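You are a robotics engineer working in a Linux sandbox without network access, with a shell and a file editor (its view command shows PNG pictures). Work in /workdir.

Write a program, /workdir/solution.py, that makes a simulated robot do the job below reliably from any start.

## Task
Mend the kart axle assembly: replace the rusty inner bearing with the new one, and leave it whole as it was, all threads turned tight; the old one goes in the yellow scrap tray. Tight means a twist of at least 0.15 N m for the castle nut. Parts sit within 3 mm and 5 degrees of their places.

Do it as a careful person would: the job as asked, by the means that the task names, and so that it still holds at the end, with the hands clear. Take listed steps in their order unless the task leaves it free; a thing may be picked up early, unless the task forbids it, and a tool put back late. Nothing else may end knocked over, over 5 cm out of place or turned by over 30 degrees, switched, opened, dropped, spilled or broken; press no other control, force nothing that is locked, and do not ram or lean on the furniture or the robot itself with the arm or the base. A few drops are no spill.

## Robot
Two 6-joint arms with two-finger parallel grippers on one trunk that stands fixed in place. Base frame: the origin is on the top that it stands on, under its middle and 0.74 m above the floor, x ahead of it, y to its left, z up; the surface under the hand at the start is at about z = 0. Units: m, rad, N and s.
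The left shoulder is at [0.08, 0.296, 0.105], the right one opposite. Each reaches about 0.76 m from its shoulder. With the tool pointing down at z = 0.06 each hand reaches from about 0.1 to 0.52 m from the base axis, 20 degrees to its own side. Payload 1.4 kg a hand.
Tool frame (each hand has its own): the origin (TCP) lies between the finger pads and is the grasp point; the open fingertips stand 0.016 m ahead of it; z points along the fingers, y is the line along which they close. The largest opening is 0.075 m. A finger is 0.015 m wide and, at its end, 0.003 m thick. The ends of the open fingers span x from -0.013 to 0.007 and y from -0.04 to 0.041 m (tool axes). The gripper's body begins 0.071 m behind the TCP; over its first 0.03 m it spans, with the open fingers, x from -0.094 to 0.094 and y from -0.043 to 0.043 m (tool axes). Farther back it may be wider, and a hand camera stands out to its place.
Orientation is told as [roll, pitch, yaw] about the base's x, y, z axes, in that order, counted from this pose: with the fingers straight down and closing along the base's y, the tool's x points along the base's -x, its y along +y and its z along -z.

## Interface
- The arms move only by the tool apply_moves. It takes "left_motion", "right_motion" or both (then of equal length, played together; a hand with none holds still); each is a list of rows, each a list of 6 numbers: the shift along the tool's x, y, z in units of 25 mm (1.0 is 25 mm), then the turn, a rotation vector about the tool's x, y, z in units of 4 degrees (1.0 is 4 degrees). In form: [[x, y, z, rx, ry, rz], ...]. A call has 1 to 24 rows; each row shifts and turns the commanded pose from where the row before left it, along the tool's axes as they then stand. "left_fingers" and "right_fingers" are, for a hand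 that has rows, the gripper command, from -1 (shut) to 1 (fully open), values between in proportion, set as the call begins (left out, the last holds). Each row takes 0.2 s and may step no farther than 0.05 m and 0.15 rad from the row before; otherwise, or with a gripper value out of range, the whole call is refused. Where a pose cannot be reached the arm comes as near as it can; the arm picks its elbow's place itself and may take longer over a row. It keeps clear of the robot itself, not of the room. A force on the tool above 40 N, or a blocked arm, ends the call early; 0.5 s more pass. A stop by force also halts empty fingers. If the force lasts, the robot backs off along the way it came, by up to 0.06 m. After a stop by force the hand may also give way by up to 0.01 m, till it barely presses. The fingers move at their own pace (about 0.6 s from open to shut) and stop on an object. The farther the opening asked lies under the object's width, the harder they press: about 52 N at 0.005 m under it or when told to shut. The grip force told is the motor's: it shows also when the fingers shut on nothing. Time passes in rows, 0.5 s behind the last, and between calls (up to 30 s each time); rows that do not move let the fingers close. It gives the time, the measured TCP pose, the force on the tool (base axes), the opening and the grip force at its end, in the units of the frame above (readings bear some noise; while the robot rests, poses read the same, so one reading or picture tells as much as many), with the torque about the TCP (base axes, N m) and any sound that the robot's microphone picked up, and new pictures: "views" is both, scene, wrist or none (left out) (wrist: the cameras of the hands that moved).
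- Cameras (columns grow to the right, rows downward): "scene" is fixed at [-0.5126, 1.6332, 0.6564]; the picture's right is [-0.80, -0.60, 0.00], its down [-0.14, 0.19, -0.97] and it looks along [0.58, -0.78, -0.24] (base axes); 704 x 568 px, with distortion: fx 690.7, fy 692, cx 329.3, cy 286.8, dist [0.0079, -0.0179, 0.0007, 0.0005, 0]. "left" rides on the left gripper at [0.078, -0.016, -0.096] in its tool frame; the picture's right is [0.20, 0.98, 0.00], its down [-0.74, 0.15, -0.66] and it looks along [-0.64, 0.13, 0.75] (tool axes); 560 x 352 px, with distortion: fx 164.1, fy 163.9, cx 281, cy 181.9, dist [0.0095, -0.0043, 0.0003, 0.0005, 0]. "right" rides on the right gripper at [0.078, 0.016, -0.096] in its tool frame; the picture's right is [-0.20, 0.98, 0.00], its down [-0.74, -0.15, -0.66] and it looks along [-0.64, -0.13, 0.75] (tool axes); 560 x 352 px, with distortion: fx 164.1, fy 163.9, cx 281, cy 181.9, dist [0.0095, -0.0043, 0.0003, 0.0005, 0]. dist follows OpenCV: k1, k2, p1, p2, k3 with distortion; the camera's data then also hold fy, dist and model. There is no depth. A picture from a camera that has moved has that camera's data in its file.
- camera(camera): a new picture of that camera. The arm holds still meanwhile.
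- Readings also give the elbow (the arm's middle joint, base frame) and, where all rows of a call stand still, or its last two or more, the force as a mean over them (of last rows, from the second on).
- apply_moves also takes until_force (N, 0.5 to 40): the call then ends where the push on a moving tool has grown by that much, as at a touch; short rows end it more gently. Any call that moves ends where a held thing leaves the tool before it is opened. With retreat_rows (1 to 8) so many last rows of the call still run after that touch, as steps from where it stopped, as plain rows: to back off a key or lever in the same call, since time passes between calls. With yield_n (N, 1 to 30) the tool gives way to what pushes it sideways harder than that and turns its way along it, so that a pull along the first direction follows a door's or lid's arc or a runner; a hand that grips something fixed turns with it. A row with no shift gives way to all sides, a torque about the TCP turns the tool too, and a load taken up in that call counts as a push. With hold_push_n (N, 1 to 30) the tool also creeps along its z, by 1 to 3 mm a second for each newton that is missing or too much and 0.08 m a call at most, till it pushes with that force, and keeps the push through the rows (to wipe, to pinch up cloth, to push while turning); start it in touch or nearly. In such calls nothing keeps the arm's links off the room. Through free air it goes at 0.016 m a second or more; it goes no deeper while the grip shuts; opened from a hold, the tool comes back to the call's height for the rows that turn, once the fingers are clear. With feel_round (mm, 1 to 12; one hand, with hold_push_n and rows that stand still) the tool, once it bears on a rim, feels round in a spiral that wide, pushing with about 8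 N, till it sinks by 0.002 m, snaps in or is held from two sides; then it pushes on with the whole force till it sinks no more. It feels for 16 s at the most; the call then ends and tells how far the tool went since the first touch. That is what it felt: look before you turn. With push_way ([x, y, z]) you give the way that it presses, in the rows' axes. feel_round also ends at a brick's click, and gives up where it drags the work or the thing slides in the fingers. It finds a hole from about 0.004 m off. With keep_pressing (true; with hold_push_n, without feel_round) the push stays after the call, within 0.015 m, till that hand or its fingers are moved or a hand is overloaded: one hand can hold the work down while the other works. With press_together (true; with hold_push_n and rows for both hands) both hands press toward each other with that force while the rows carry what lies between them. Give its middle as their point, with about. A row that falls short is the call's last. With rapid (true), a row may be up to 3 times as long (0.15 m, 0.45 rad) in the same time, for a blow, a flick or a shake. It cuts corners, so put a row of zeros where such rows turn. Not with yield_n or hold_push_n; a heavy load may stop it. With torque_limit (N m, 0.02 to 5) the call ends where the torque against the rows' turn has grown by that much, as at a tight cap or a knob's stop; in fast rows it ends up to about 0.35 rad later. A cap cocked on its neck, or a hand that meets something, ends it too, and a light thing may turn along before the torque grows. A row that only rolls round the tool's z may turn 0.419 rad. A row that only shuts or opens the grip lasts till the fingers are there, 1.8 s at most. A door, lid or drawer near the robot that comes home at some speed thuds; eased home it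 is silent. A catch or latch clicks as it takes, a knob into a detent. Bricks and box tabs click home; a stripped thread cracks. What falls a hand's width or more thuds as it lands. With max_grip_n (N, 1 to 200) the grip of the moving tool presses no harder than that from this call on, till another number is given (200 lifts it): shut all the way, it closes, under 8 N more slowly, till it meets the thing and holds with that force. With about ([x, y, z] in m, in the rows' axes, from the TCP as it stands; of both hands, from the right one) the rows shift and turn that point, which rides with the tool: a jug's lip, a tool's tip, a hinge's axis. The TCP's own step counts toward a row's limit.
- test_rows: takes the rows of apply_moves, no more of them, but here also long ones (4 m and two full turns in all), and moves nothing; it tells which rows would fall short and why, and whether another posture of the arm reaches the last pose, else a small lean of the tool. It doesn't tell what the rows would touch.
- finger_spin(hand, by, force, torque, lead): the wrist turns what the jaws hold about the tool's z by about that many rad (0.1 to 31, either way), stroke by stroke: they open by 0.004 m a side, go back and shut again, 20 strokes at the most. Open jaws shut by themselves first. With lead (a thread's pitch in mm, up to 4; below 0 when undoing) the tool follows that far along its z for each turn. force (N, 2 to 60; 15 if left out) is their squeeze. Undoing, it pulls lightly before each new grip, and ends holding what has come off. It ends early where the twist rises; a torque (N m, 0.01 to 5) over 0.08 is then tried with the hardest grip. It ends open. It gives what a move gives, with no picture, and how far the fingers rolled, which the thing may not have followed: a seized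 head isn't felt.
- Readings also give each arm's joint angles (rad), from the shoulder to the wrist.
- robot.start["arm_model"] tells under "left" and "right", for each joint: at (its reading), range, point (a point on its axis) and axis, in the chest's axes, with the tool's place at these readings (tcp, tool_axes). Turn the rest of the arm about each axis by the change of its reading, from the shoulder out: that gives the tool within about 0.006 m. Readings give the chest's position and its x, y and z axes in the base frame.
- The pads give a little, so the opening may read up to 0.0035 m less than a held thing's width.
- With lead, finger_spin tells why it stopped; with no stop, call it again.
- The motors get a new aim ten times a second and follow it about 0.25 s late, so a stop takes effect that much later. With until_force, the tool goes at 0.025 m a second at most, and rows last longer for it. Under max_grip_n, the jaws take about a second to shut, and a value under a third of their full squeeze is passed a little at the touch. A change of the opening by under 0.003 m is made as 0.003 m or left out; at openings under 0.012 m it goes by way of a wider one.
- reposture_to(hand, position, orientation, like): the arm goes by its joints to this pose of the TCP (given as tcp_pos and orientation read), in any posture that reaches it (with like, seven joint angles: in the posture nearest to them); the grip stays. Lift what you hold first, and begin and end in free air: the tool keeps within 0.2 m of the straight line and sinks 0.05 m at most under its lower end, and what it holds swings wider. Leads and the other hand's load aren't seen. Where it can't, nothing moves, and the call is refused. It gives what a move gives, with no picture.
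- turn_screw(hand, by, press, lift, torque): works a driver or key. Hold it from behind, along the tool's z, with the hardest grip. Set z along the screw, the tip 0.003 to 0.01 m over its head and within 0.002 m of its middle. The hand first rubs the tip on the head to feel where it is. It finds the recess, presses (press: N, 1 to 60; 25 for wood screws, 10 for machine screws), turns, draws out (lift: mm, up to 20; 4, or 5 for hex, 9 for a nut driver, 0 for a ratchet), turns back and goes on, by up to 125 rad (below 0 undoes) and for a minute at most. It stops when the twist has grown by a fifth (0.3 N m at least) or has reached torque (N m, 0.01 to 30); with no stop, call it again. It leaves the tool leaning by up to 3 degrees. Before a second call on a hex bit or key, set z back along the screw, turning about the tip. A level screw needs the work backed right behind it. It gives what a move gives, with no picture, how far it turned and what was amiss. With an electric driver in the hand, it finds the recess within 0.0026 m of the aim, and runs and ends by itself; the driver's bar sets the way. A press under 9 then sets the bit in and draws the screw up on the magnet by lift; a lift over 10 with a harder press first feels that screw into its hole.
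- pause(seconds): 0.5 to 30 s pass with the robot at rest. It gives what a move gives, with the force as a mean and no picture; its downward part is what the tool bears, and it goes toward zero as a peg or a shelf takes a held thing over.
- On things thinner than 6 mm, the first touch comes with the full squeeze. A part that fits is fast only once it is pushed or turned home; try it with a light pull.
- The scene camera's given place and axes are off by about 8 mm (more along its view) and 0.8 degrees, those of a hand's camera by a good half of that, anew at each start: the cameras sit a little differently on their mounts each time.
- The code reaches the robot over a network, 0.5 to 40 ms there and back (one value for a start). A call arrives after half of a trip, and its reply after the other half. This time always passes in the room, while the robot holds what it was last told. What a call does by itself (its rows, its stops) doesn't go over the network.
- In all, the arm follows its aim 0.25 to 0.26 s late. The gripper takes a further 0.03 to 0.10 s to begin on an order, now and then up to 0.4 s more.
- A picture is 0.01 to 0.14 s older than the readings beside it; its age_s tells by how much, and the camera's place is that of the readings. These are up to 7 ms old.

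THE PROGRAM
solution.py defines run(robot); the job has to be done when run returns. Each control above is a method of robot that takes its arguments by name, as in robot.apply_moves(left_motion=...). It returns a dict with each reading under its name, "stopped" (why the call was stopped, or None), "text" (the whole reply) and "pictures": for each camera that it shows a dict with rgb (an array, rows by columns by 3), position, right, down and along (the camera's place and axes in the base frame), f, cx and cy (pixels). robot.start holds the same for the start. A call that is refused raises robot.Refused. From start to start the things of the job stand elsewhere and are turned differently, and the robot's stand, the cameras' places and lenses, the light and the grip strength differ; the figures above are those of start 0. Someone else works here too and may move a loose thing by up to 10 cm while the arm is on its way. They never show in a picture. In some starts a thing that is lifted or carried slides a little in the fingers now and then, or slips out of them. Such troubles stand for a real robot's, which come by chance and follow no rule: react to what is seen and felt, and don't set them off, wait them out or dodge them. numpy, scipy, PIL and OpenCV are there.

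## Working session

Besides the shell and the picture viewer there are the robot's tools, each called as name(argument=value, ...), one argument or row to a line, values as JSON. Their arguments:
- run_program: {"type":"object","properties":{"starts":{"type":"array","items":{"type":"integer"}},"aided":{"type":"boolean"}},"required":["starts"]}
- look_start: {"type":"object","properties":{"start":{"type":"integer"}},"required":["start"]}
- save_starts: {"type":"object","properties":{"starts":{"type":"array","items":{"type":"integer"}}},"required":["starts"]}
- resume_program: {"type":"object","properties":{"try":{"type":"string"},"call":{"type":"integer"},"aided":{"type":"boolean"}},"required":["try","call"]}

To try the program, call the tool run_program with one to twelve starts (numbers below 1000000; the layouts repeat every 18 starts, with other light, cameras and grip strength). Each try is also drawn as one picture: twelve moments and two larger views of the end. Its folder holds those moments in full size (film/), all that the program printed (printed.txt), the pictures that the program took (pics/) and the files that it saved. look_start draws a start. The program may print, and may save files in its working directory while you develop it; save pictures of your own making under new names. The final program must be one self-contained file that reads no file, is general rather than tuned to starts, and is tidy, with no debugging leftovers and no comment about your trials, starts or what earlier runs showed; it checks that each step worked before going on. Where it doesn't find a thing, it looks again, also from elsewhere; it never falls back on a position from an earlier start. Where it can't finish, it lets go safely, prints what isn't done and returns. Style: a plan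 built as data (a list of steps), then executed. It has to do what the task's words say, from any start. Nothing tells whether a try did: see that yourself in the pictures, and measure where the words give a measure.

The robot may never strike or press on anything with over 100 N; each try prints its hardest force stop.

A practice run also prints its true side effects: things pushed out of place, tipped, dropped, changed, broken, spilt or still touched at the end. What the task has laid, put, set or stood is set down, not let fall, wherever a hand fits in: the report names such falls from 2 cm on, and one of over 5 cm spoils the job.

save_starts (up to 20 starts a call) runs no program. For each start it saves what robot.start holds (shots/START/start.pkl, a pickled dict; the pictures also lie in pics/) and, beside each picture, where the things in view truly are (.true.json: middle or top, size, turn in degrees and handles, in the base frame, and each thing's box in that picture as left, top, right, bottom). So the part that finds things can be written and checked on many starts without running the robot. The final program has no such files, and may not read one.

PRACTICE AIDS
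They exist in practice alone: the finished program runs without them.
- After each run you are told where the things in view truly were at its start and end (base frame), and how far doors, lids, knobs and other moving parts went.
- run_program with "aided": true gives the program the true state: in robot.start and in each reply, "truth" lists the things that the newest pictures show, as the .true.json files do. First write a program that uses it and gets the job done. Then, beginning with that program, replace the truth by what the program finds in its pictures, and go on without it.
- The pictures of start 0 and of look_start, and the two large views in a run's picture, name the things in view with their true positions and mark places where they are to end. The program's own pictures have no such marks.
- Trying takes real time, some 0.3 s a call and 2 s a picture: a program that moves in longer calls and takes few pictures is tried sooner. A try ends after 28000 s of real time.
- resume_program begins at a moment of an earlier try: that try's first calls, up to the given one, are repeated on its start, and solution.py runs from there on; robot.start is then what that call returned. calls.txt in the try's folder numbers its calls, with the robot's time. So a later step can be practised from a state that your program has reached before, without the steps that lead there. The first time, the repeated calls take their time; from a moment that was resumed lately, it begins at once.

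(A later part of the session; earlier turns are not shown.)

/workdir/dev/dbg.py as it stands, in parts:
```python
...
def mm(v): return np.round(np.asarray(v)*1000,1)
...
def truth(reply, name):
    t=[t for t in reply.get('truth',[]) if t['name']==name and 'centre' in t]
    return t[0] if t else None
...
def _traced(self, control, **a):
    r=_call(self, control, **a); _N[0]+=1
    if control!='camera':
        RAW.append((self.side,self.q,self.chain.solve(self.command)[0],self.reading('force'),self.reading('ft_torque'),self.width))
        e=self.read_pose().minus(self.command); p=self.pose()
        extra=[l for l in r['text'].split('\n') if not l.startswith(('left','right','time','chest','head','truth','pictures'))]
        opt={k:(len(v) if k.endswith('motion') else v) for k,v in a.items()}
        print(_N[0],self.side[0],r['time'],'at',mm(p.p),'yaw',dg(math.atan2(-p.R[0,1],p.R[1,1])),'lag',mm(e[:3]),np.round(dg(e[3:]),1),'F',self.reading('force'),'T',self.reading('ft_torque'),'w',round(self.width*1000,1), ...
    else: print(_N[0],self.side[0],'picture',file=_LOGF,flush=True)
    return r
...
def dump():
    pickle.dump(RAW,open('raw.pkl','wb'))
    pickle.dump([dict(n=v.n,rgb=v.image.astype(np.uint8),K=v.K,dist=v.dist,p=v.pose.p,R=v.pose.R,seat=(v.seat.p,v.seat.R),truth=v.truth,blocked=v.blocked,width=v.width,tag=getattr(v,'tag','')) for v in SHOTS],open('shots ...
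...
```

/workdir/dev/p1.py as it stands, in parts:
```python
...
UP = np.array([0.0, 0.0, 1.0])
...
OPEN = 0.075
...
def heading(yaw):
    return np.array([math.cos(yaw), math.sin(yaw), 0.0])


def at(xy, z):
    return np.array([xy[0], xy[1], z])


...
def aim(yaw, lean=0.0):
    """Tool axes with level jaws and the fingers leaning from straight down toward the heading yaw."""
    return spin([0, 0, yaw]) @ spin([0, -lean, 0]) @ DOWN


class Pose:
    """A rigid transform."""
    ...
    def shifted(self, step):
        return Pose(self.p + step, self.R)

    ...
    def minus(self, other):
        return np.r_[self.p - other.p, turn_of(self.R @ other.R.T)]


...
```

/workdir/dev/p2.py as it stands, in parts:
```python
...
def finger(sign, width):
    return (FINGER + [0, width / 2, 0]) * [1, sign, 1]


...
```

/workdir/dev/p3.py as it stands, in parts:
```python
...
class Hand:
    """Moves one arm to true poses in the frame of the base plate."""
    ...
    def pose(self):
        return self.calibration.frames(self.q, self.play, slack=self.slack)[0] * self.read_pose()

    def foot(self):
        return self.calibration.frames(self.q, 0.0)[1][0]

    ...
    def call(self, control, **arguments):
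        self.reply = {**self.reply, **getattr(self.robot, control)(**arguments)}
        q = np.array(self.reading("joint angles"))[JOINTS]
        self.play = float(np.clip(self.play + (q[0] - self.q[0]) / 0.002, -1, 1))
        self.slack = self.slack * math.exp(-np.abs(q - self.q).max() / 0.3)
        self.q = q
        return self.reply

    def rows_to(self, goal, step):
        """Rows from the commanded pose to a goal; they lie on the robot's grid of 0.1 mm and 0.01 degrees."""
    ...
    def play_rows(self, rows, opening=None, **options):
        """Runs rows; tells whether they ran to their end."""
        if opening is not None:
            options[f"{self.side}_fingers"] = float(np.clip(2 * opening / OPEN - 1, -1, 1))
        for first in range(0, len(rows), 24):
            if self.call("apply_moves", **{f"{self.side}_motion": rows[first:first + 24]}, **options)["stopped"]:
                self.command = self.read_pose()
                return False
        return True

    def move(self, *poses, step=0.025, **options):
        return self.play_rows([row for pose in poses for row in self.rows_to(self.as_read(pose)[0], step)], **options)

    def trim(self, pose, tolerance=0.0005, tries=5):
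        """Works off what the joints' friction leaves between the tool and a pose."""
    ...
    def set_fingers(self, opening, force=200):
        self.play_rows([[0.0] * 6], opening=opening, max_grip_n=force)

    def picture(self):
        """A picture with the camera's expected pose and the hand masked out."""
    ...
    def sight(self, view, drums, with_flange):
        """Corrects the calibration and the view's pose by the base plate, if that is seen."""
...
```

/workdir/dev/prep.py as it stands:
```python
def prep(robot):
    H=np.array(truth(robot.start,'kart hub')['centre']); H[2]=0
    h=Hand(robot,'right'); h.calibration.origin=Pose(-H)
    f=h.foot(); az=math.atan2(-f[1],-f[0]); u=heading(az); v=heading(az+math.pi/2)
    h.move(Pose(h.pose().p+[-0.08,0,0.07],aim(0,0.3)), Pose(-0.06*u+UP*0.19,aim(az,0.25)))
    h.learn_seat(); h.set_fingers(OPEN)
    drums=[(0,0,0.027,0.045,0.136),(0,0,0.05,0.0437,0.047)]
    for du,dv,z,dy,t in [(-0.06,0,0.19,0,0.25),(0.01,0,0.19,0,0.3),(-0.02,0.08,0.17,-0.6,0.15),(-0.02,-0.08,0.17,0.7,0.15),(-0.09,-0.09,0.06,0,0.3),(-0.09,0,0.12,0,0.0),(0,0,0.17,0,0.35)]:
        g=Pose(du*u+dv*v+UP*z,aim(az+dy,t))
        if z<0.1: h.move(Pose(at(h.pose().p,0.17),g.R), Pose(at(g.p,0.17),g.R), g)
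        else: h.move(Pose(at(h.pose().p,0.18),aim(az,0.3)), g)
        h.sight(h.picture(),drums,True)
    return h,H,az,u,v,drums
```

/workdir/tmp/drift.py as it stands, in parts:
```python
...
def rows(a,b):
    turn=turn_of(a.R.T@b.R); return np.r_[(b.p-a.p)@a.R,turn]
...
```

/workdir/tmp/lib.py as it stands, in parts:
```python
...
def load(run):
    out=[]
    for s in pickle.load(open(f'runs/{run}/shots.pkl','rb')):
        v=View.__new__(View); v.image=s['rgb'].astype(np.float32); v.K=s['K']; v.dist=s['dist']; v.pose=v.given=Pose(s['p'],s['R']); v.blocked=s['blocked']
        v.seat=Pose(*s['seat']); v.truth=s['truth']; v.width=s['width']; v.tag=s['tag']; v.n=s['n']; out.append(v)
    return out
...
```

```bash
cd /workdir && grep -v picture runs/013_start1/trace.txt | awk '$1>118 || $1=="#"' | cut -c1-260 | sed 's/  */ /g' | (head -22; echo ...; tail -48)
```

```text
119 r 183.4 at [ -2.3 0.9 129. ] yaw -0.01 lag [-1. 0.7 -1. ] [0.4 0.1 0.2] F [-0.7, -1.9, 0.4] T [0.1, 0.07, 0.05] w 23.1 [1, 200, -1.0] 
120 r 187.0 at [ 0.6 -2.6 129.1] yaw 120.56 lag [ 0.7 -1.7 -2.5] [-0.7 -0.6 -0.3] F [-4.6, -5.3, -4.2] T [0.29, -0.47, -0.01] w 23.1 [15] 
121 r 187.9 at [ -0.2 -2.4 129.7] yaw 120.85 lag [-0.1 -1.6 -2. ] [-0.4 -0.1 0. ] F [-2.7, -2.1, -2.3] T [-0.02, -0.05, 0.03] w 36.1 [1, 200, -0.040000000000000036] 
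122 r 191.7 at [ -1.4 -1.4 129.2] yaw -0.07 lag [-0.6 -0.6 -0.4] [0.3 0.1 0.2] F [0.5, -1.9, -0.8] T [0.07, 0.01, 0.08] w 36.1 [16] 
123 r 192.4 at [ -1.9 -0.8 130. ] yaw -0.07 lag [-0.7 -1. 0. ] [0.5 0.2 0.1] F [-0.3, -2.4, -1.5] T [0.01, 0.04, 0.11] w 36.1 [1] 
124 r 193.4 at [ -1.4 0.9 129.6] yaw 0.03 lag [-0.2 0.7 -0.4] [0.5 0.4 0.2] F [-0.4, -1.6, 0.1] T [0.06, 0.01, 0.04] w 23.1 [1, 200, -1.0] 
125 r 197.0 at [ 0.6 -2.4 130.1] yaw 120.48 lag [ 0.6 -1.6 -2.1] [-0.4 -0.6 -0.4] F [-3.0, -1.9, -2.1] T [0.12, -0.27, -0.09] w 23.1 [15] 
126 r 197.7 at [ 0.5 -2. 131.4] yaw 120.62 lag [ 0.5 -1.2 -0.8] [-0.3 -0.4 -0.2] F [-2.7, -0.9, -1.5] T [-0.02, -0.06, -0.07] w 36.1 [1, 200, -0.040000000000000036] 
127 r 201.5 at [ -2.6 -1.5 129.8] yaw 0.08 lag [-1.7 -0.6 -0.4] [0.4 0.1 0.4] F [-1.4, -2.7, -1.4] T [0.03, 0.02, 0.05] w 36.1 [16] 
128 r 202.2 at [ -1.7 -0.4 129.4] yaw -0.23 lag [-1.5 -0.8 -1.2] [0.5 0.3 0.1] F [-0.5, -2.5, -2.0] T [0.07, 0.03, 0.02] w 36.1 [1] 
129 r 203.2 at [ -1.8 0.7 129.8] yaw -0.08 lag [-1.7 0.4 -0.8] [0.6 0.3 0.3] F [-0.9, -3.0, 0.2] T [0.12, 0.02, -0.02] w 23.1 [1, 200, -1.0] 
130 r 206.8 at [ 0.7 -2.5 129.9] yaw 120.64 lag [ 0.7 -1.8 -2.7] [-0.6 -0.6 -0.2] F [-5.9, -4.8, -4.8] T [0.38, -0.5, -0.13] w 23.1 [15] 
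131 r 207.7 at [ 0.2 -2.4 130.1] yaw 120.56 lag [ 0.2 -1.7 -2.6] [-0.4 -0.1 -0.3] F [-2.9, -1.6, -3.0] T [0.02, -0.09, -0.04] w 36.1 [1, 200, -0.040000000000000036] 
132 r 211.5 at [ -1.7 -1.6 129.8] yaw -0.16 lag [-0.8 -0.8 -0.8] [0.3 0.1 0.1] F [0.4, -2.5, -2.0] T [-0.01, 0.02, 0.04] w 36.1 [16] 
133 r 212.2 at [ -1.3 0.2 130.5] yaw 0.01 lag [-0.4 -0.2 -0.9] [0.4 0.2 0.1] F [-1.2, -1.6, -1.5] T [0.03, -0.02, 0.04] w 36.1 [1] 
134 r 213.2 at [ -1.3 0.7 130.5] yaw 0.04 lag [-0.4 0.3 -0.9] [0.5 0.3 0.2] F [-1.4, -3.4, -0.1] T [0.08, 0.06, 0.01] w 23.1 [1, 200, -1.0] 
135 r 216.8 at [ 1.1 -2.7 130.9] yaw 120.61 lag [ 1.1 -1.9 -2.3] [-0.4 -0.5 -0.3] F [-6.3, -3.7, -3.3] T [0.3, -0.5, -0.1] w 23.1 [15] 
136 r 217.5 at [ 0.7 -3.1 131.5] yaw 120.92 lag [ 0.6 -2.3 -10. ] [-0.9 -0. 0.1] F [-3.9, -4.3, -7.0] T [0.36, -0.46, -0.04] w 23.1 [1] 
# 16 23.1 116.6 rose 0.8 ([0.0, 0.0, 127.0], [119.0, 134.0], 151.0, 0)
138 r 218.3 at [ 1.3 -2.5 131.4] yaw 120.87 lag [ 1.2 -1.8 -2.2] [-0.9 0. 0. ] F [0.1, 1.1, 0.4] T [0.26, -0.45, -0.04] w 23.1 [1] 
139 r 219.2 at [ 1.1 -2.3 131.7] yaw 120.96 lag [ 0.8 -1.3 -1.7] [-0.8 -0.3 0.2] F [2.5, 1.9, 1.2] T [-0.08, -0.04, -0.02] w 36.1 [1, 200, -0.040000000000000036] 
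140 r 223.0 at [ -2.2 -1.5 131.2] yaw 0.03 lag [-1.1 -1. -0.1] [0.3 0.3 0.2] F [-1.5, -4.6, -2.9] T [0.06, 0.05, 0.04] w 36.1 [16] 
...
192 r 277.1 at [ -42.2 -151.9 212.3] yaw 30.27 lag [ 0.3 -0.4 48. ] [-0. 0. 0.] F [-1.2, -1.2, -5.2] T [0.05, -0.02, 0.06] w 55.0 [4] 
193 r 279.0 at [ -2.4 -6.4 203.4] yaw 47.96 lag [-0.3 -4.8 48.9] [-0.2 0.1 -0.4] F [-3.8, -3.9, -4.5] T [0.0, 0.03, -0.02] w 66.1 [7, 0.7600000000000002] 
195 r 281.0 at [ -0.5 -1.6 142.1] yaw 48.14 lag [ 1.5 0. 49.7] [-0.5 0.3 -0.2] F [3.3, 2.2, 1.4] T [-0.02, 0.03, 0.01] w 66.1 [7] 
196 r 282.2 at [ -0.8 -1.9 131. ] yaw 48.14 lag [ 1.3 -0.2 48.6] [-0.5 0.3 -0.2] F [3.3, 1.7, 3.0] T [-0.03, 0.04, -0.02] w 66.1 [3] 
197 r 283.5 at [ 0.2 -1.1 93.2] yaw 48.15 lag [ 2. -0. 50.2] [-0.3 0.1 -0.3] F [2.3, 3.7, 2.9] T [-0.07, 0.01, -0.04] w 66.1 [4] 
198 r 284.2 at [-0.7 -1.5 83.6] yaw 48.26 lag [ 2. -0.3 49.3] [-0.3 0. -0.3] F [0.5, 0.4, 2.3] T [-0.1, -0.02, -0.05] w 66.1 [1] 
199 r 284.9 at [-0.9 -1.3 82.7] yaw 48.26 lag [ 2.2 -0.1 49.6] [-0.2 -0.1 -0.4] F [1.4, 0.3, 0.6] T [-0.07, 0.03, -0.02] w 66.1 [1] 
200 r 286.4 at [-1.1 -1.1 82.7] yaw 48.42 lag [ 2. 0.1 49.7] [-0.2 0. -0.2] F [0.8, 1.8, 2.0] T [-0.05, 0.03, -0.01] w 50.6 [1, 200, -1.0] 
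202 r 291.7 at [ -3. -3.4 216.4] yaw 48.53 lag [-0.3 -2.8 31.5] [-1. 0.9 -0. ] F [-2.4, -2.1, -7.5] T [0.05, -0.04, 0.0] w 50.6 [24] 
203 r 292.7 at [ -3. -3.8 228.2] yaw 48.53 lag [-0.2 -3.2 43.3] [-1. 0.9 -0. ] F [-1.4, -2.7, -6.9] T [0.05, -0.07, -0.01] w 50.6 [2] 
205 r 293.8 at [ -2.9 44.9 242.9] yaw 54.08 lag [ 18.1 -90.5 10.6] [ 1.3 0.4 -12.1] F [-1.8, -1.9, -6.8] T [0.19, -0.09, -0.07] w 50.6 [6] 
207 r 295.8 at [ 1.7 68.3 78.4] yaw 55.04 lag [ 25.1 -72.3 20.1] [ 4.8 -1.5 -11.4] F [1.1, 3.0, -0.3] T [0.04, -0.11, 0.04] w 50.2 [7] 
208 r 297.5 at [ 0.7 69.5 65.8] yaw 55.08 lag [ 24.1 -71.2 27.8] [ 5.5 -1.6 -11.4] F [2.2, 4.7, 3.6] T [-0.3, 0.02, 0.09] w 50.2 [6] 
209 r 299.4 at [ 1.4 71.4 66.4] yaw 55.32 lag [ 24.8 -69.3 28.6] [ 5.9 -1.7 -11.1] F [-0.5, 0.3, -0.4] T [-0.07, -0.05, -0.03] w 65.9 [1, 200, 0.7600000000000002] 
210 r 300.6 at [-14.5 48.1 101.1] yaw 55.57 lag [ 9.8 -93.2 7.6] [ 5.1 -0.9 -11.1] F [-0.6, 0.7, -2.2] T [0.04, 0.02, -0.03] w 66.1 [3] 
212 r 301.7 at [-14.7 40.8 171.4] yaw 55.44 lag [ 8.3 -99.6 8.1] [ 5. -1.2 -11. ] F [-0.3, 0.1, -1.9] T [0.04, 0.03, -0.04] w 66.1 [3] 
213 r 303.5 at [-19.6 -96. 152.9] yaw 36.85 lag [-15.8 -99.3 0.7] [ 5.4 -2.2 -11.4] F [1.1, 3.0, 2.7] T [-0.03, 0.0, -0.03] w 40.1 [6, 0.06666666666666665] 
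215 r 305.5 at [-17.6 -94.1 95. ] yaw 36.74 lag [-14.4 -96.6 3.7] [ 5.7 -2.2 -11.4] F [1.0, -1.1, 2.7] T [-0.07, 0.03, 0.05] w 40.1 [7] 
216 r 306.4 at [-16.8 -91.8 85.1] yaw 36.96 lag [-12.9 -95.1 3.6] [ 5.5 -2. -11.3] F [0.0, -0.6, 1.6] T [-0.04, 0.02, -0.01] w 40.1 [2] 
217 r 308.5 at [ 1.9 -49.8 91. ] yaw 44.98 lag [ -7.8 -122.9 7.9] [ 1.2 -0.9 -12.6] F [-1.6, -10.4, 1.7] T [0.5, -0.05, 0.04] w 39.7 [8] 
218 r 309.9 at [ 5.6 -51.2 95.8] yaw 47.29 lag [ -2.3 -162.4 18.1] [ -7. -1.8 -13.6] F [-1.9, -19.4, 8.3] T [1.04, 0.17, 0.17] w 39.1 [4] 
219 r 311.5 at [ 7.1 -49.3 94. ] yaw 47.06 lag [ 4.4 -200.3 26.5] [-15. -2.4 -15.2] F [-0.3, -26.6, 22.8] T [1.8, 0.21, 0.19] w 38.2 [5] 
220 r 312.5 at [ -2.5 -70.4 98.7] yaw 48.31 lag [ 1.1 -260. 38.2] [-28.6 -1.9 -15.9] F [-0.4, -0.1, 0.8] T [-0.13, 0.01, 0.07] w 40.1 [4] stops so far: 1, the hardest at 46 N | stopped in row 3 (right hand): the force on the tool passed its limit at 46 
221 r 314.7 at [ 10.8 -46.9 94.3] yaw 45.17 lag [ 12.8 -31.6 10.4] [-5.7 -3. -3.2] F [2.6, -12.6, 11.7] T [0.76, 0.28, 0.11] w 37.8 [6] stops so far: 1, the hardest at 46 N
222 r 315.7 at [ 12.9 -16.5 85.7] yaw 46.15 lag [14.6 -0.4 3.4] [ 0.4 -2.9 -1.6] F [1.9, -4.0, 3.5] T [0.09, 0.02, 0.05] w 0.0 [1, 200, -1.0] stops so far: 1, the hardest at 46 N
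224 r 319.4 at [ 8.7 12.3 171.5] yaw 47.65 lag [10. 13.3 -0.7] [ 4.8 -1.9 -0.7] F [-0.9, -1.6, -1.1] T [-0.02, -0.09, -0.04] w 0.0 [16] stops so far: 1, the hardest at 46 N
226 r 321.2 at [-121. -41.3 163.5] yaw 71.79 lag [ 9.9 19.9 -5.7] [ 6.1 -1.6 -1.3] F [2.2, 1.7, 3.1] T [0.0, 0.02, -0.01] w 0.0 [6] stops so far: 1, the hardest at 46 N
228 r 322.7 at [-119. -33.8 45.3] yaw 72.27 lag [11.8 27.9 -2.6] [ 5.9 -1.6 -0.8] F [0.2, 0.7, 2.1] T [-0.07, 0.05, 0.01] w 0.0 [5] stops so far: 1, the hardest at 46 N
229 r 324.4 at [-118.3 -30.8 24.3] yaw 72.26 lag [12.5 30.9 -3.6] [ 5.9 -1.6 -0.8] F [0.2, -0.1, 2.0] T [-0.08, 0.02, 0.0] w 0.0 [6] stops so far: 1, the hardest at 46 N
230 r 325.4 at [-119. -31. 23.4] yaw 72.5 lag [11.8 30.7 -4.6] [ 5.6 -1.7 -0.6] F [0.5, -0.6, 1.3] T [-0.04, 0.01, 0.0] w 39.9 [1, 200, 0.06666666666666665] stops so far: 1, the hardest at 46 N
231 r 326.5 at [-121.4 -37.6 72.9] yaw 72.73 lag [ 9.7 23.8 -10.3] [ 4.9 -1.4 -0.5] F [-0.2, -0.1, -3.1] T [0.09, 0.0, -0.02] w 39.9 [3] stops so far: 1, the hardest at 46 N
233 r 327.8 at [-124.5 -45.2 151.6] yaw 72.74 lag [ 6.4 16.1 -10.3] [ 5.3 -1.6 -0.5] F [-1.1, -2.9, -3.0] T [0.06, 0.0, 0.06] w 39.9 [4] stops so far: 1, the hardest at 46 N
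234 r 329.6 at [ 2.2 12.3 152.4] yaw 48.73 lag [ 4.9 15.2 0.3] [ 5. -1.4 0.4] F [-2.9, -3.4, -3.2] T [0.01, 0.03, 0.06] w 56.1 [6, 0.4933333333333334] stops so far: 1, the hardest at 46 N
236 r 332.1 at [11.7 24.4 69.7] yaw 48.3 lag [13.5 28.1 11.3] [ 6.6 -2.6 0.2] F [-0.1, -2.2, 1.5] T [-0.01, 0.09, 0.1] w 56.1 [10] stops so far: 1, the hardest at 46 N
237 r 333.3 at [10.9 22.9 63.1] yaw 48.05 lag [13.7 25.9 14.5] [ 5.9 -2.3 -0.3] F [-0.4, -1.7, 9.2] T [-0.05, 0.06, 0.07] w 56.1 [3] stops so far: 1, the hardest at 46 N
238 r 334.4 at [ 8.1 17.6 59.4] yaw 48.26 lag [21.7 41.4 20. ] [ 9.6 -4.3 -0.4] F [0.9, -1.5, 2.1] T [-0.01, 0.04, 0.09] w 56.1 [3] stops so far: 1, the hardest at 46 N
239 r 335.5 at [ 1.2 4.6 51.7] yaw 48.02 lag [23.6 45.2 17.5] [10.2 -4.6 -0.7] F [-0.7, 0.5, 5.7] T [-0.08, 0.03, -0.05] w 56.1 [2] stops so far: 1, the hardest at 46 N
240 r 336.2 at [-4.1 -2.4 48.4] yaw 48.68 lag [22. 44. 13.8] [ 9.6 -4.2 -0.4] F [0.5, 1.8, 4.9] T [-0.01, 0.0, -0.02] w 56.1 [1] stops so far: 1, the hardest at 46 N
241 r 337.1 at [-6.5 -6.5 47.1] yaw 48.65 lag [18.6 40.6 9.8] [ 8.4 -3.6 -0.2] F [1.3, 2.4, 3.8] T [-0.08, 0.01, 0.02] w 55.9 [1] stops so far: 1, the hardest at 46 N
242 r 337.8 at [-9.1 -9.9 46. ] yaw 48.64 lag [13.5 34.2 5.1] [ 6.7 -2.5 -0. ] F [0.2, 0.6, 1.1] T [0.1, -0.01, 0.02] w 56.1 [1] stops so far: 1, the hardest at 46 N
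243 r 339.2 at [ -9.8 -10.3 45.5] yaw 48.58 lag [12.8 33.8 4.6] [ 6.8 -2.5 -0.1] F [-0.1, 1.8, 3.5] T [-0.1, -0.01, -0.01] w 39.9 [1, 200, -1.0] stops so far: 1, the hardest at 46 N
245 r 344.0 at [ 1.8 4.7 145.6] yaw 47.67 lag [ 4.5 7.5 -7.8] [ 2.6 -0.3 -0.6] F [-0.8, -1.9, -3.7] T [-0.1, 0.0, -0.01] w 39.9 [21] stops so far: 1, the hardest at 46 N
247 r 346.3 at [101.4 208.1 177.2] yaw 55.97 lag [ 8.4 7. 21.5] [ 5.4 -1.8 -1.3] F [-2.5, -4.3, -3.1] T [0.1, -0.04, -0.03] w 39.9 [9] stops so far: 1, the hardest at 46 N
249 r 347.9 at [104.6 217. 45.5] yaw 56.24 lag [12. 15.2 13.5] [ 3.6 -1.1 -1.4] F [5.0, 7.6, 0.3] T [-0.1, 0.04, -0.05] w 39.9 [5] stops so far: 1, the hardest at 46 N
250 r 349.6 at [105.6 220.6 35.7] yaw 56.39 lag [12.9 18.5 24.2] [ 4.6 -1.5 -1.2] F [0.7, 0.6, -0.4] T [-0.04, -0.04, -0.04] w 39.9 [6] stops so far: 1, the hardest at 46 N
251 r 350.5 at [105.3 220.8 35.4] yaw 56.38 lag [12.6 18.7 24. ] [ 4.6 -1.6 -1.2] F [-0.4, -1.0, 0.2] T [-0.07, 0.05, -0.05] w 51.9 [1, 200, 0.3866666666666667] stops so far: 1, the hardest at 46 N
252 r 351.7 at [103.7 219.4 79.4] yaw 56.5 lag [11.8 16.8 12.7] [ 4.3 -1.3 -1.2] F [-0.5, -0.9, -3.6] T [0.06, -0.02, -0.08] w 51.9 [3] stops so far: 1, the hardest at 46 N
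254 r 353.0 at [ 98.6 210.9 184.5] yaw 56.68 lag [ 6.8 7.8 21.8] [ 5.4 -2.1 -1.1] F [-3.7, -3.9, -2.0] T [0.05, -0.05, -0.05] w 51.9 [4] stops so far: 1, the hardest at 46 N
```

View /workdir/runs/013_start1/film.png

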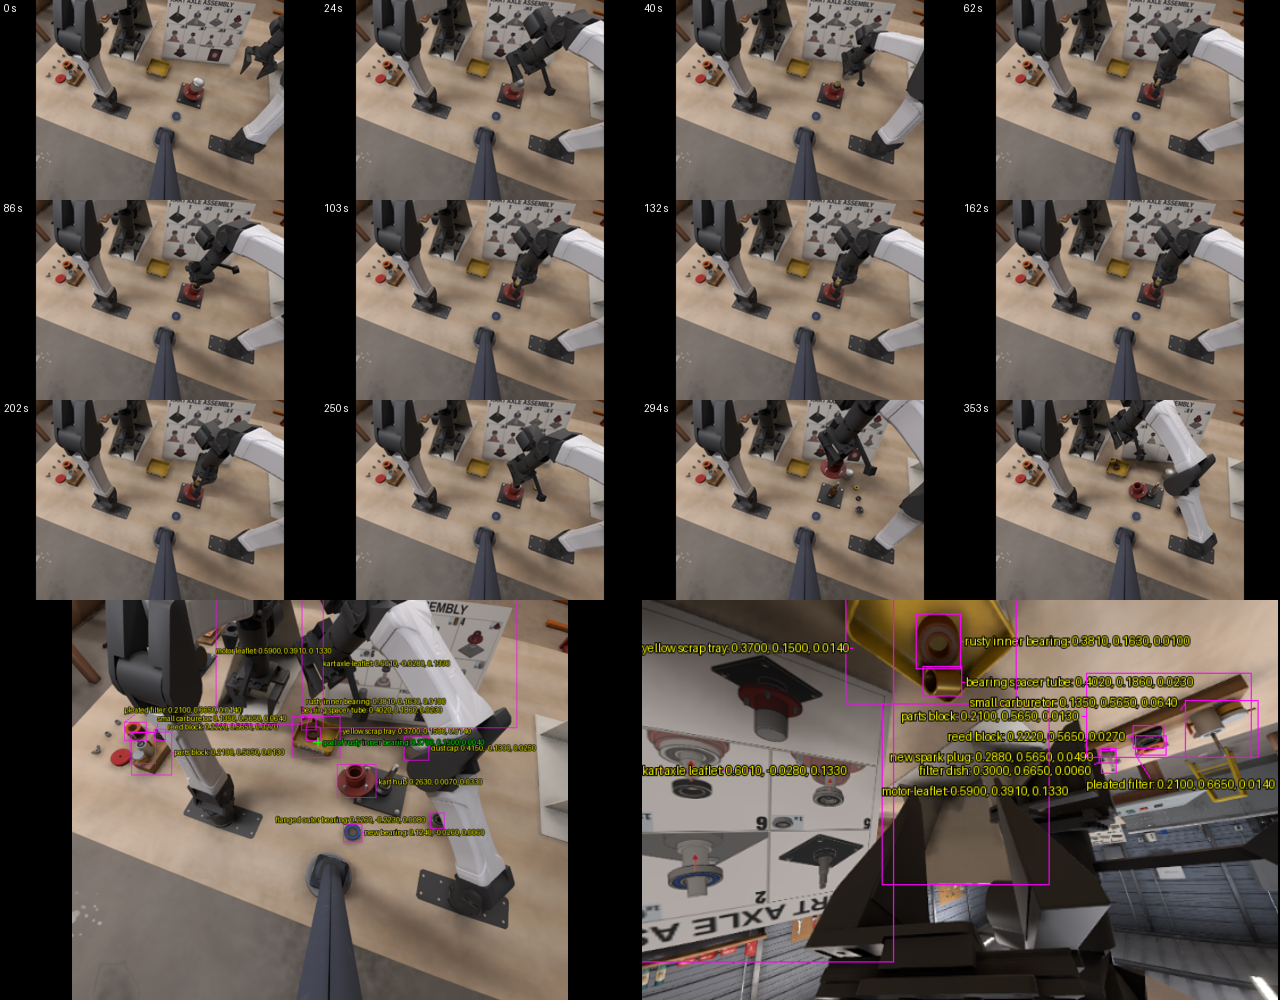

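```bash
cd /workdir && grep -v picture runs/013_start1/trace.txt | awk '($1>182 && $1<192)|| ($1>140 && $1<147)' | cut -c1-360 | sed 's/  */ /g'; python3 - <<'E'
import pickle,numpy as np
np.set_printoptions(suppress=True,precision=3,linewidth=200)
R=pickle.load(open('runs/013_start1/raw.pkl','rb'))
L=[l for l in open('runs/013_start1/trace.txt') if 'picture' not in l and l[0]!='#']
for l,r in zip(L,R):
    n=int(l.split()[0])
    if 185<n<192 or 201<n<208: print(n,r[1],r[2])
E
```

```text
141 r 223.8 at [ -1.5 -0.6 131.7] yaw -0.24 lag [-0.9 -1.2 0.6] [ 0.3 0.2 -0. ] F [1.0, -1.0, 0.6] T [0.01, 0.08, 0.06] w 36.1 [1] 
142 r 224.7 at [ -1.7 0.7 131.4] yaw -0.13 lag [-1.1 0.1 0.3] [0.3 0.2 0.1] F [-0.8, -2.2, 0.8] T [0.13, -0.02, 0.04] w 23.1 [1, 200, -1.0] 
143 r 228.3 at [ 1. -2.9 132.3] yaw 120.62 lag [ 1.1 -2.1 -1.3] [-0.4 -0.5 -0.2] F [-1.3, -0.4, -0.6] T [-0.01, -0.12, -0.05] w 23.1 [15] 
144 r 229.0 at [ 0.1 -3.6 140.2] yaw 120.63 lag [ 0.3 -2.8 -1.5] [-0.4 -0.3 -0.2] F [-3.0, -1.1, -4.7] T [0.03, -0.08, -0.06] w 23.1 [1] 
146 r 230.4 at [ 0.4 -2.3 158.2] yaw 120.32 lag [-0.7 -0.7 -1.1] [-0.2 -0.3 0.3] F [-0.4, -0.6, 0.0] T [-0.04, -0.01, 0.03] w 23.1 [4] 
183 r 269.5 at [ -2.7 -2.3 161.6] yaw 48.6 lag [-0.9 -1.6 -2.7] [-0.1 0.2 0.1] F [-2.7, -3.2, -4.4] T [0.04, 0.01, 0.02] w 38.0 [10] 
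185 r 271.4 at [ -40.5 -150.7 162.2] yaw 30.31 lag [1.2 0.1 0.6] [-0.2 -0.3 -0.1] F [2.4, 2.1, 1.8] T [-0.03, -0.06, -0.03] w 38.0 [7] 
187 r 272.8 at [ -41.5 -152.2 69.7] yaw 30.03 lag [ 1. -0.9 31.4] [-0.3 -0. -0.4] F [1.8, 1.8, 1.8] T [-0.04, 0.06, -0.03] w 38.0 [5] 
188 r 273.7 at [ -41.8 -152.4 69.2] yaw 30.03 lag [ 1.3 -1. 50.9] [-0.4 0. -0.4] F [0.3, 0.8, 1.3] T [-0.02, 0.01, -0.03] w 38.0 [6] 
189 r 274.6 at [ -41.9 -152.1 68.7] yaw 30.28 lag [ 1.3 -0.8 50.4] [-0.1 0.2 -0.1] F [-0.9, 0.6, 0.3] T [-0.03, 0.0, -0.04] w 55.0 [1, 200, 0.4666666666666668] 
190 r 275.8 at [ -41.6 -152.4 122.3] yaw 30.26 lag [ 1. -0.8 48.9] [-0. -0.1 0. ] F [-2.0, -1.2, -2.6] T [0.0, -0.02, -0.04] w 55.0 [3] 
187 [ 0.51  -0.515  2.386  0.906  1.59  -0.04 ] [ 0.514 -0.5    2.503  0.772  1.586 -0.039]
188 [ 0.51  -0.515  2.388  0.906  1.59  -0.04 ] [ 0.515 -0.478  2.574  0.679  1.586 -0.039]
189 [ 0.506 -0.515  2.388  0.906  1.585 -0.044] [ 0.515 -0.478  2.574  0.679  1.586 -0.039]
190 [ 0.508 -0.503  2.171  1.107  1.585 -0.047] [ 0.513 -0.514  2.371  0.919  1.585 -0.041]
202 [0.888 0.087 1.325 1.377 1.597 0.016] [0.895 0.033 1.518 1.214 1.601 0.022]
203 [0.887 0.108 1.25  1.431 1.597 0.016] [0.895 0.033 1.518 1.214 1.601 0.022]
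205 [0.986 0.284 0.969 1.506 1.604 0.012] [ 1.144  0.829  0.108  1.839  1.599 -0.045]
207 [1.009 0.148 1.824 0.7   1.592 0.024] [ 1.151  0.43   1.52   0.807  1.583 -0.035]
```

```bash
cd /workdir && cat > dev/e10.py <<'E'
def run(robot):
    h=Hand(robot,'right'); f=h.chain.points[0]
    def P(r,a,z,L=0.3,dy=0): return Pose(at(f+heading(a)*r,z),aim(a+dy,L))
    h.move(Pose(h.pose().p+[-0.08,0,0.07],aim(0,0.3)),P(0.25,0.3,0.15))
    def test(*poses):
        c=h.command; rows=[r for p in poses for r in h.rows_to(p,9)]; h.command=c
        return robot.test_rows(right_motion=rows)
    r=test(P(0.25,0.3,0.03),P(0.17,0.3,0.03),P(0.25,0.3,0.1),P(0.7,0.3,0.03)); print({k:v for k,v in r.items() if k!='truth'})
    r=test(P(0.25,0.3,0.03)); print(r['text'])
    h.move(P(0.17,0.3,0.04)); print(h.reply['stopped'],[l for l in h.reply['text'].split('\n') if not l.startswith('left')][:16], set(h.reply)-set(robot.start))
E
cat dev/p1.py dev/p2.py dev/p3.py dev/dbg.py dev/e10.py > solution.py
```

```text
(no output)
```

run_program(
  starts=[1],
  aided=true,
)

```text
start 1: the program ran to its end; ended at 4 s after 4 calls; force stops 0; side effects: none; picture: runs/014_start1/film.png
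truly, at the start (base frame, m): new bearing middle [0.124, -0.026, 0.006], turned 114.0 degrees; kart hub middle [0.265, -0.07, 0.066], turned -90.0 degrees; dust cap middle [0.265, -0.07, 0.11], turned -90.0 degrees; yellow scrap tray top [0.37, 0.15, 0.004], turned -90.0 degrees; yellow scrap tray middle [0.37, 0.15, 0.014], turned -90.0 degrees; new spark plug middle [0.288, 0.565, 0.049], turned 180.0 degrees; reed block middle [0.222, 0.565, 0.027], turned 180.0 degrees; carton leaflet middle [0.49, -0.571, 0.133], turned 0.0 degrees; parts block middle [0.21, 0.565, 0.013], turned 180.0 degrees; motor leaflet middle [0.59, 0.391, 0.133], turned 180.0 degrees; small carburetor middle [0.135, 0.565, 0.064], turned 180.0 degrees; kart axle leaflet middle [0.601, -0.028, 0.133], turned -79.0 degrees; filter dish middle [0.3, 0.665, 0.006], turned 180.0 degrees; pleated filter middle [0.21, 0.665, 0.014], turned 180.0 degrees; filter cover middle [0.12, 0.655, 0.005], turned 180.0 degrees
truly, at the end (base frame, m): new bearing middle [0.124, -0.026, 0.006], turned 114.0 degrees; kart hub middle [0.265, -0.07, 0.066], turned -90.0 degrees; dust cap middle [0.265, -0.07, 0.11], turned -90.0 degrees; yellow scrap tray top [0.37, 0.15, 0.004], turned -90.0 degrees; yellow scrap tray middle [0.37, 0.15, 0.014], turned -90.0 degrees; new spark plug middle [0.288, 0.565, 0.049], turned 180.0 degrees; reed block middle [0.222, 0.565, 0.027], turned 180.0 degrees; parts block middle [0.21, 0.565, 0.013], turned 180.0 degrees; motor leaflet middle [0.59, 0.391, 0.133], turned 180.0 degrees; small carburetor middle [0.135, 0.565, 0.064], turned 180.0 degrees; filter dish middle [0.3, 0.665, 0.006], turned 180.0 degrees; pleated filter middle [0.21, 0.665, 0.014], turned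 180.0 degrees; carton leaflet middle [0.49, -0.571, 0.133], turned 0.0 degrees; filter cover middle [0.12, 0.655, 0.005], turned 180.0 degrees; kart axle leaflet middle [0.601, -0.028, 0.133], turned -79.0 degrees
{'stopped': None, 'text': "right hand would fall short: row 2, 4 (row 2: the arm would meet the robot's body; short by 0.03 m and 0.0 rad; no clear posture reaches the last pose from here)", 'right hand would fall short': "row 2, 4 (row 2: the arm would meet the robot's body; short by 0.03 m and 0.0 rad; no clear posture reaches the last pose from here)", 'pictures': {}}
every row is in reach
None ['time: 3.9', 'right_tcp_pos: [0.2372, -0.245, 0.0621]', 'right_orientation: [-0.003, -0.297, 0.295]', 'right_force: [2.7, 1.0, 2.8]', 'right_ft_torque: [-0.03, 0.04, -0.02]', 'right_gripper_width: 0.075', 'right_gripper_force: 0.1', 'right_joint angles: [0.304, -0.436, 0.0, 2.405, 0.878, 1.576, 0.007]', 'right_elbow: [-0.028, -0.3269, 0.3442]', "right hand out of reach, approached as far as the arm can: row 5 (row 5: the arm would meet the robot's body; short by 0.004 m and 0.0 rad)", "right joints allow a turn about the tool's z of: [2.269, 0.0]", 'chest position: [-0.0, -0.0002, 0.1049]', 'chest axes: [[1.0, 0.0, 0.0], [0.0, 1.0, 0.0], [0.0, 0.0, 1.0]]', 'head pan, tilt: [0.347, 1.138]'] {'right hand out of reach, approached as far as the arm can', "right joints allow a turn about the tool's z of"}
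```

```bash
cd /workdir && python3 - <<'E'
import json,glob,numpy as np
for s in range(18):
    T={}
    for f in glob.glob(f'shots/{s}/pics/*.true.json'):
        d=json.load(open(f)); d=d if isinstance(d,list) else d.get('things',d)
        for t in d:
            if 'centre' in t: T[t['name']]=t
    H=np.array(T['kart hub']['centre'][:2]); dist=lambda p:(round(np.hypot(p[0]-.06,p[1]-.3),2),round(np.hypot(p[0]-.06,p[1]+.3),2))
    b=T.get('new bearing'); k=T.get('kart axle leaflet')
    print(s,H,dist(H),'tray',dist(H+[.105,.22]),'B',b and (b['centre'][:2],np.round(b['centre'][:2]-H,2).tolist(),dist(b['centre'])),'leaf',k and (np.round(k['centre'][:2]-H,2).tolist(),k['yaw']),[n for n in T if np.linalg.norm(T[n]['centre'][:2]-H)<0.5 and not any(w in n for w in('leaflet','hub','cap','bearing','tray'))])
E
```

```text
0 [ 0.265 -0.12 ] (np.float64(0.47), np.float64(0.27)) tray (np.float64(0.37), np.float64(0.51)) B ([0.183, -0.222], [-0.08, -0.1], (np.float64(0.54), np.float64(0.15))) leaf ([0.28, 0.02], -87.0) []
1 [ 0.265 -0.07 ] (np.float64(0.42), np.float64(0.31)) tray (np.float64(0.34), np.float64(0.55)) B ([0.124, -0.026], [-0.14, 0.04], (np.float64(0.33), np.float64(0.28))) leaf ([0.34, 0.04], -79.0) []
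2 [0.315 0.03 ] (np.float64(0.37), np.float64(0.42)) tray (np.float64(0.36), np.float64(0.66)) B ([0.43, -0.232], [0.12, -0.26], (np.float64(0.65), np.float64(0.38))) leaf ([0.3, -0.03], -97.0) []
3 [ 0.165 -0.07 ] (np.float64(0.38), np.float64(0.25)) tray (np.float64(0.26), np.float64(0.5)) B ([0.105, 0.057], [-0.06, 0.13], (np.float64(0.25), np.float64(0.36))) leaf ([0.35, 0.06], -108.0) []
4 [ 0.315 -0.07 ] (np.float64(0.45), np.float64(0.34)) tray (np.float64(0.39), np.float64(0.58)) B ([0.351, -0.28], [0.04, -0.21], (np.float64(0.65), np.float64(0.29))) leaf ([0.31, 0.04], -90.0) []
5 [0.315 0.03 ] (np.float64(0.37), np.float64(0.42)) tray (np.float64(0.36), np.float64(0.66)) B ([0.378, -0.106], [0.06, -0.14], (np.float64(0.52), np.float64(0.37))) leaf ([0.3, 0.01], -83.0) []
6 [ 0.215 -0.02 ] (np.float64(0.36), np.float64(0.32)) tray (np.float64(0.28), np.float64(0.56)) B ([0.203, -0.173], [-0.01, -0.15], (np.float64(0.49), np.float64(0.19))) leaf ([0.31, -0.02], -98.0) []
7 [ 0.315 -0.12 ] (np.float64(0.49), np.float64(0.31)) tray (np.float64(0.41), np.float64(0.54)) B ([0.435, -0.226], [0.12, -0.11], (np.float64(0.65), np.float64(0.38))) leaf ([0.27, 0.11], -89.0) []
8 [ 0.315 -0.02 ] (np.float64(0.41), np.float64(0.38)) tray (np.float64(0.37), np.float64(0.62)) B ([0.39, -0.125], [0.08, -0.1], (np.float64(0.54), np.float64(0.37))) leaf ([0.32, 0.04], -79.0) []
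9 [0.215 0.03 ] (np.float64(0.31), np.float64(0.36)) tray (np.float64(0.26), np.float64(0.61)) B ([0.111, 0.151], [-0.1, 0.12], (np.float64(0.16), np.float64(0.45))) leaf ([0.32, 0.06], -103.0) []
10 [ 0.315 -0.07 ] (np.float64(0.45), np.float64(0.34)) tray (np.float64(0.39), np.float64(0.58)) B ([0.292, -0.249], [-0.02, -0.18], (np.float64(0.6), np.float64(0.24))) leaf ([0.32, 0.12], -105.0) []
11 [0.315 0.03 ] (np.float64(0.37), np.float64(0.42)) tray (np.float64(0.36), np.float64(0.66)) B None leaf ([0.28, 0.01], -94.0) []
12 [0.215 0.03 ] (np.float64(0.31), np.float64(0.36)) tray (np.float64(0.26), np.float64(0.61)) B ([0.349, 0.128], [0.13, 0.1], (np.float64(0.34), np.float64(0.52))) leaf ([0.32, 0.1], -82.0) []
13 [ 0.265 -0.02 ] (np.float64(0.38), np.float64(0.35)) tray (np.float64(0.33), np.float64(0.59)) B ([0.379, -0.145], [0.11, -0.12], (np.float64(0.55), np.float64(0.35))) leaf ([0.34, 0.11], -102.0) []
14 [ 0.315 -0.12 ] (np.float64(0.49), np.float64(0.31)) tray (np.float64(0.41), np.float64(0.54)) B ([0.353, -0.287], [0.04, -0.17], (np.float64(0.66), np.float64(0.29))) leaf ([0.31, 0.07], -98.0) []
15 [0.265 0.03 ] (np.float64(0.34), np.float64(0.39)) tray (np.float64(0.31), np.float64(0.63)) B ([0.283, -0.065], [0.02, -0.1], (np.float64(0.43), np.float64(0.32))) leaf ([0.32, 0.09], -89.0) []
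16 [ 0.215 -0.12 ] (np.float64(0.45), np.float64(0.24)) tray (np.float64(0.33), np.float64(0.48)) B ([0.085, -0.146], [-0.13, -0.03], (np.float64(0.45), np.float64(0.16))) leaf ([0.32, 0.09], -78.0) []
17 [0.315 0.08 ] (np.float64(0.34), np.float64(0.46)) tray (np.float64(0.36), np.float64(0.7)) B ([0.417, -0.163], [0.1, -0.24], (np.float64(0.58), np.float64(0.38))) leaf ([0.32, -0.02], -84.0) []
```

```bash
cd /workdir && python3 - <<'E'
s=open('dev/p3.py').read()
s=s.replace('''            if self.call("apply_moves", **{f"{self.side}_motion": rows[first:first + 24]}, **options)["stopped"]:
''','''            reply = self.call("apply_moves", **{f"{self.side}_motion": rows[first:first + 24]}, **options)
            if reply["stopped"] or "out of reach" in reply["text"]:
''')
open('dev/p3.py','w').write(s)
s=open('dev/dbg.py').read()
s=s.replace("if not l.startswith(('left','right','time','chest','head','truth','pictures'))","if not l.startswith(('left_','right_','time','chest','head','truth','pictures','stops so far'))")
open('dev/dbg.py','w').write(s)
E
cat > dev/kit.py <<'E'
class Kit:
    def __init__(k,robot):
        l=Hand(robot,'left'); l.move(Pose(l.pose().p+[-0.06,0,0.07],aim(0,0.3)),Pose([0.2,0.47,0.2],aim(0.9,0.3)))
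        k.h,k.H,k.az,k.u,k.v,k.drums=prep(robot); k.spots={}
    def G(k,xy,zlow,y=None,L=0.3):
        y=k.az if y is None else y
        return Pose(at(xy,zlow-0.003+0.016*math.cos(L)+0.0065*math.sin(L))-heading(y)*(0.013*math.sin(L)-0.002),aim(y,L))
    def low(k): return min(k.h.pose()(finger(1,k.h.width))[:,2])+0.003
    def T(k,name):
        t=truth(k.h.reply,name)
        return t and (mm(np.array(t['centre'])-k.H)[:2].tolist(),mm(t['foot_top_z'][0]),t['yaw'],t['tilt'])
    def rise(k,d,step=0.01): return k.h.play_rows(k.h.rows_to(k.h.command.shifted(UP*d),step))
    def park(k,name,xy,zlow,op,L=0.3):
        h,G=k.h,k.G; y=math.atan2(*(np.array(xy)-h.foot()[:2])[::-1])
        assert h.move(G(xy,k.low(),y,L)); h.picture().tag='held '+name; assert h.move(G(xy,zlow+0.015,y,L)); assert h.move(G(xy,zlow-0.005,y,L),step=0.004)
        k.spots[name]=xy,k.low(),y,L
        h.set_fingers(op); h.move(G(xy,zlow+0.05,y,L)); h.picture().tag='parked '+name; note(name,'parked',mm(k.spots[name][1]-zlow),mm(xy),k.T(name)); h.move(G(xy,0.14,y,L))
    def take(k,name,zlow,op,ztop,L=0.3):
        h,G,az=k.h,k.G,k.az
        h.move(G((0,0),0.14,az,L),opening=op); w=h.picture(); w.tag='before '+name; h.sight(w,k.drums,len(k.drums)>1)
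        h.move(G((0,0),zlow+0.01,az,L),step=0.01); h.move(G((0,0),zlow,az,L),step=0.005); e=h.trim(G((0,0),zlow,az,L),0.0007)
        h.set_fingers(0); note(name,'width',mm(h.width),'err',mm(e),mm(k.low())); k.at=h.pose(); k.z=k.low(); h.picture().tag='grip '+name
        assert h.move(G((0,0),ztop,az,L),step=0.006); h.picture().tag='over '+name
    def unscrew(k):
        h,G=k.h,k.G
        ya,yb=math.radians(0),math.radians(120); z=0.112
        k.drums[0]=(0,0,0.026,0.045,0.126)
        h.move(G((0,0),0.145,ya),opening=0.036); h.sight(h.picture(),k.drums,True)
        h.move(G((0,0),z,ya),step=0.008); h.trim(G((0,0),z,ya))
        for n in range(22):
            z=max(0.112,0.109+n*0.0005)
            h.set_fingers(0)
            h.move(*[G((0,0),z+0.002,y) for y in np.linspace(ya,yb+0.01,16)[1:]],step=0.03)
            if n>=16:
                z0=k.low(); k.rise(0.008)
                if k.low()-z0>0.004: break
                k.rise(-0.008)
            h.set_fingers(0.036)
            h.move(*[G((0,0),z,y) for y in np.linspace(yb,ya,16)[1:]],step=0.03); h.trim(G((0,0),z,ya),0.001,2)
        note('nut free',n,mm(z0)); k.z=z0
        h.move(G((0,0),0.145,yb),step=0.005); h.move(G((0,0),0.145)); h.picture().tag='over castle nut'
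def note(*a): print('#',*a,file=_LOGF,flush=True)
E
cat > dev/e11.py <<'E'
def run(robot):
    k=Kit(robot); h=k.h
    def tries(name,height):
        for d in (0*k.u,0.0015*k.u,-0.003*k.u,0.003*k.v,-0.005*k.v):
            top=k.at.shifted(d+UP*height)
            h.move(top.shifted(UP*0.008),top,step=0.008); h.trim(top,0.0006)
            z0=h.pose().p[2]; fall=0
            while fall<height+0.006:
                k.rise(-0.005,0.0025); fall+=0.005
                if h.pose().p[2]-(z0-fall)>0.009: break
            e=h.pose().minus(k.at); heard=[l for l in h.reply['text'].split('\n') if 'heard' in l]
            h.picture(); print(name[:8],mm([d@k.u,d@k.v]),'->',mm([e[:3]@k.u,e[:3]@k.v,e[2]]),k.T(name),*heard)
            k.rise(fall+0.005,0.006)
    k.take('dust cap',0.103,OPEN,0.16); tries('dust cap',0.022); k.rise(0.03); k.park('dust cap',(0.15,-0.06),0.018,OPEN)
    k.unscrew(); k.park('castle nut',(0.10,-0.13),0.000,0.04)
    k.take('axle collar',0.1022,0.04,0.145); tries('axle collar',0.03); k.park('axle collar',(0.05,-0.19),0.0012,0.04)
    k.take('flanged outer bearing',0.0942,0.055,0.15); tries('flanged outer bearing',0.046); k.park('flanged outer bearing',(0.005,-0.13),0.0092,0.055)
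    k.take('kart hub',0.068,0.066,0.165); tries('kart hub',0.055); h.move(k.G((0,0),0.165),step=0.008); k.park('kart hub',(-0.04,0.13),0.030,0.066)
    k.drums[:]=[(0,0,0.022,0,0.125)]
    k.take('bearing spacer tube',0.069,0.04,0.16); tries('bearing spacer tube',0.083); k.park('bearing spacer tube',(-0.12,-0.02),0.021,0.04)
    k.take('rusty inner bearing',0.037,0.056,0.14,0.5); tries('rusty inner bearing',0.095)
    k.park('rusty inner bearing',(0.1,0.06),0.001,0.052,0.5)
    for xy,z,dy in [((-0.1,-0.12),0.15,0),((0.0,-0.17),0.15,0.5),((0.03,-0.1),0.17,-0.3),((-0.1,0.0),0.15,0.2),((0.0,0.0),0.17,0),((0.08,0.0),0.14,0.6),((-0.06,0.06),0.15,-1.2)]:
        y=math.atan2(*(np.array(xy)-h.foot()[:2])[::-1])+dy
        h.move(k.G(xy,z,y),opening=OPEN); w=h.picture(); w.tag='survey'; h.sight(w,k.drums,False)
    dump()
E
cat dev/p1.py dev/p2.py dev/p3.py dev/dbg.py dev/prep.py dev/kit.py dev/e11.py > solution.py
```

```text
(no output)
```

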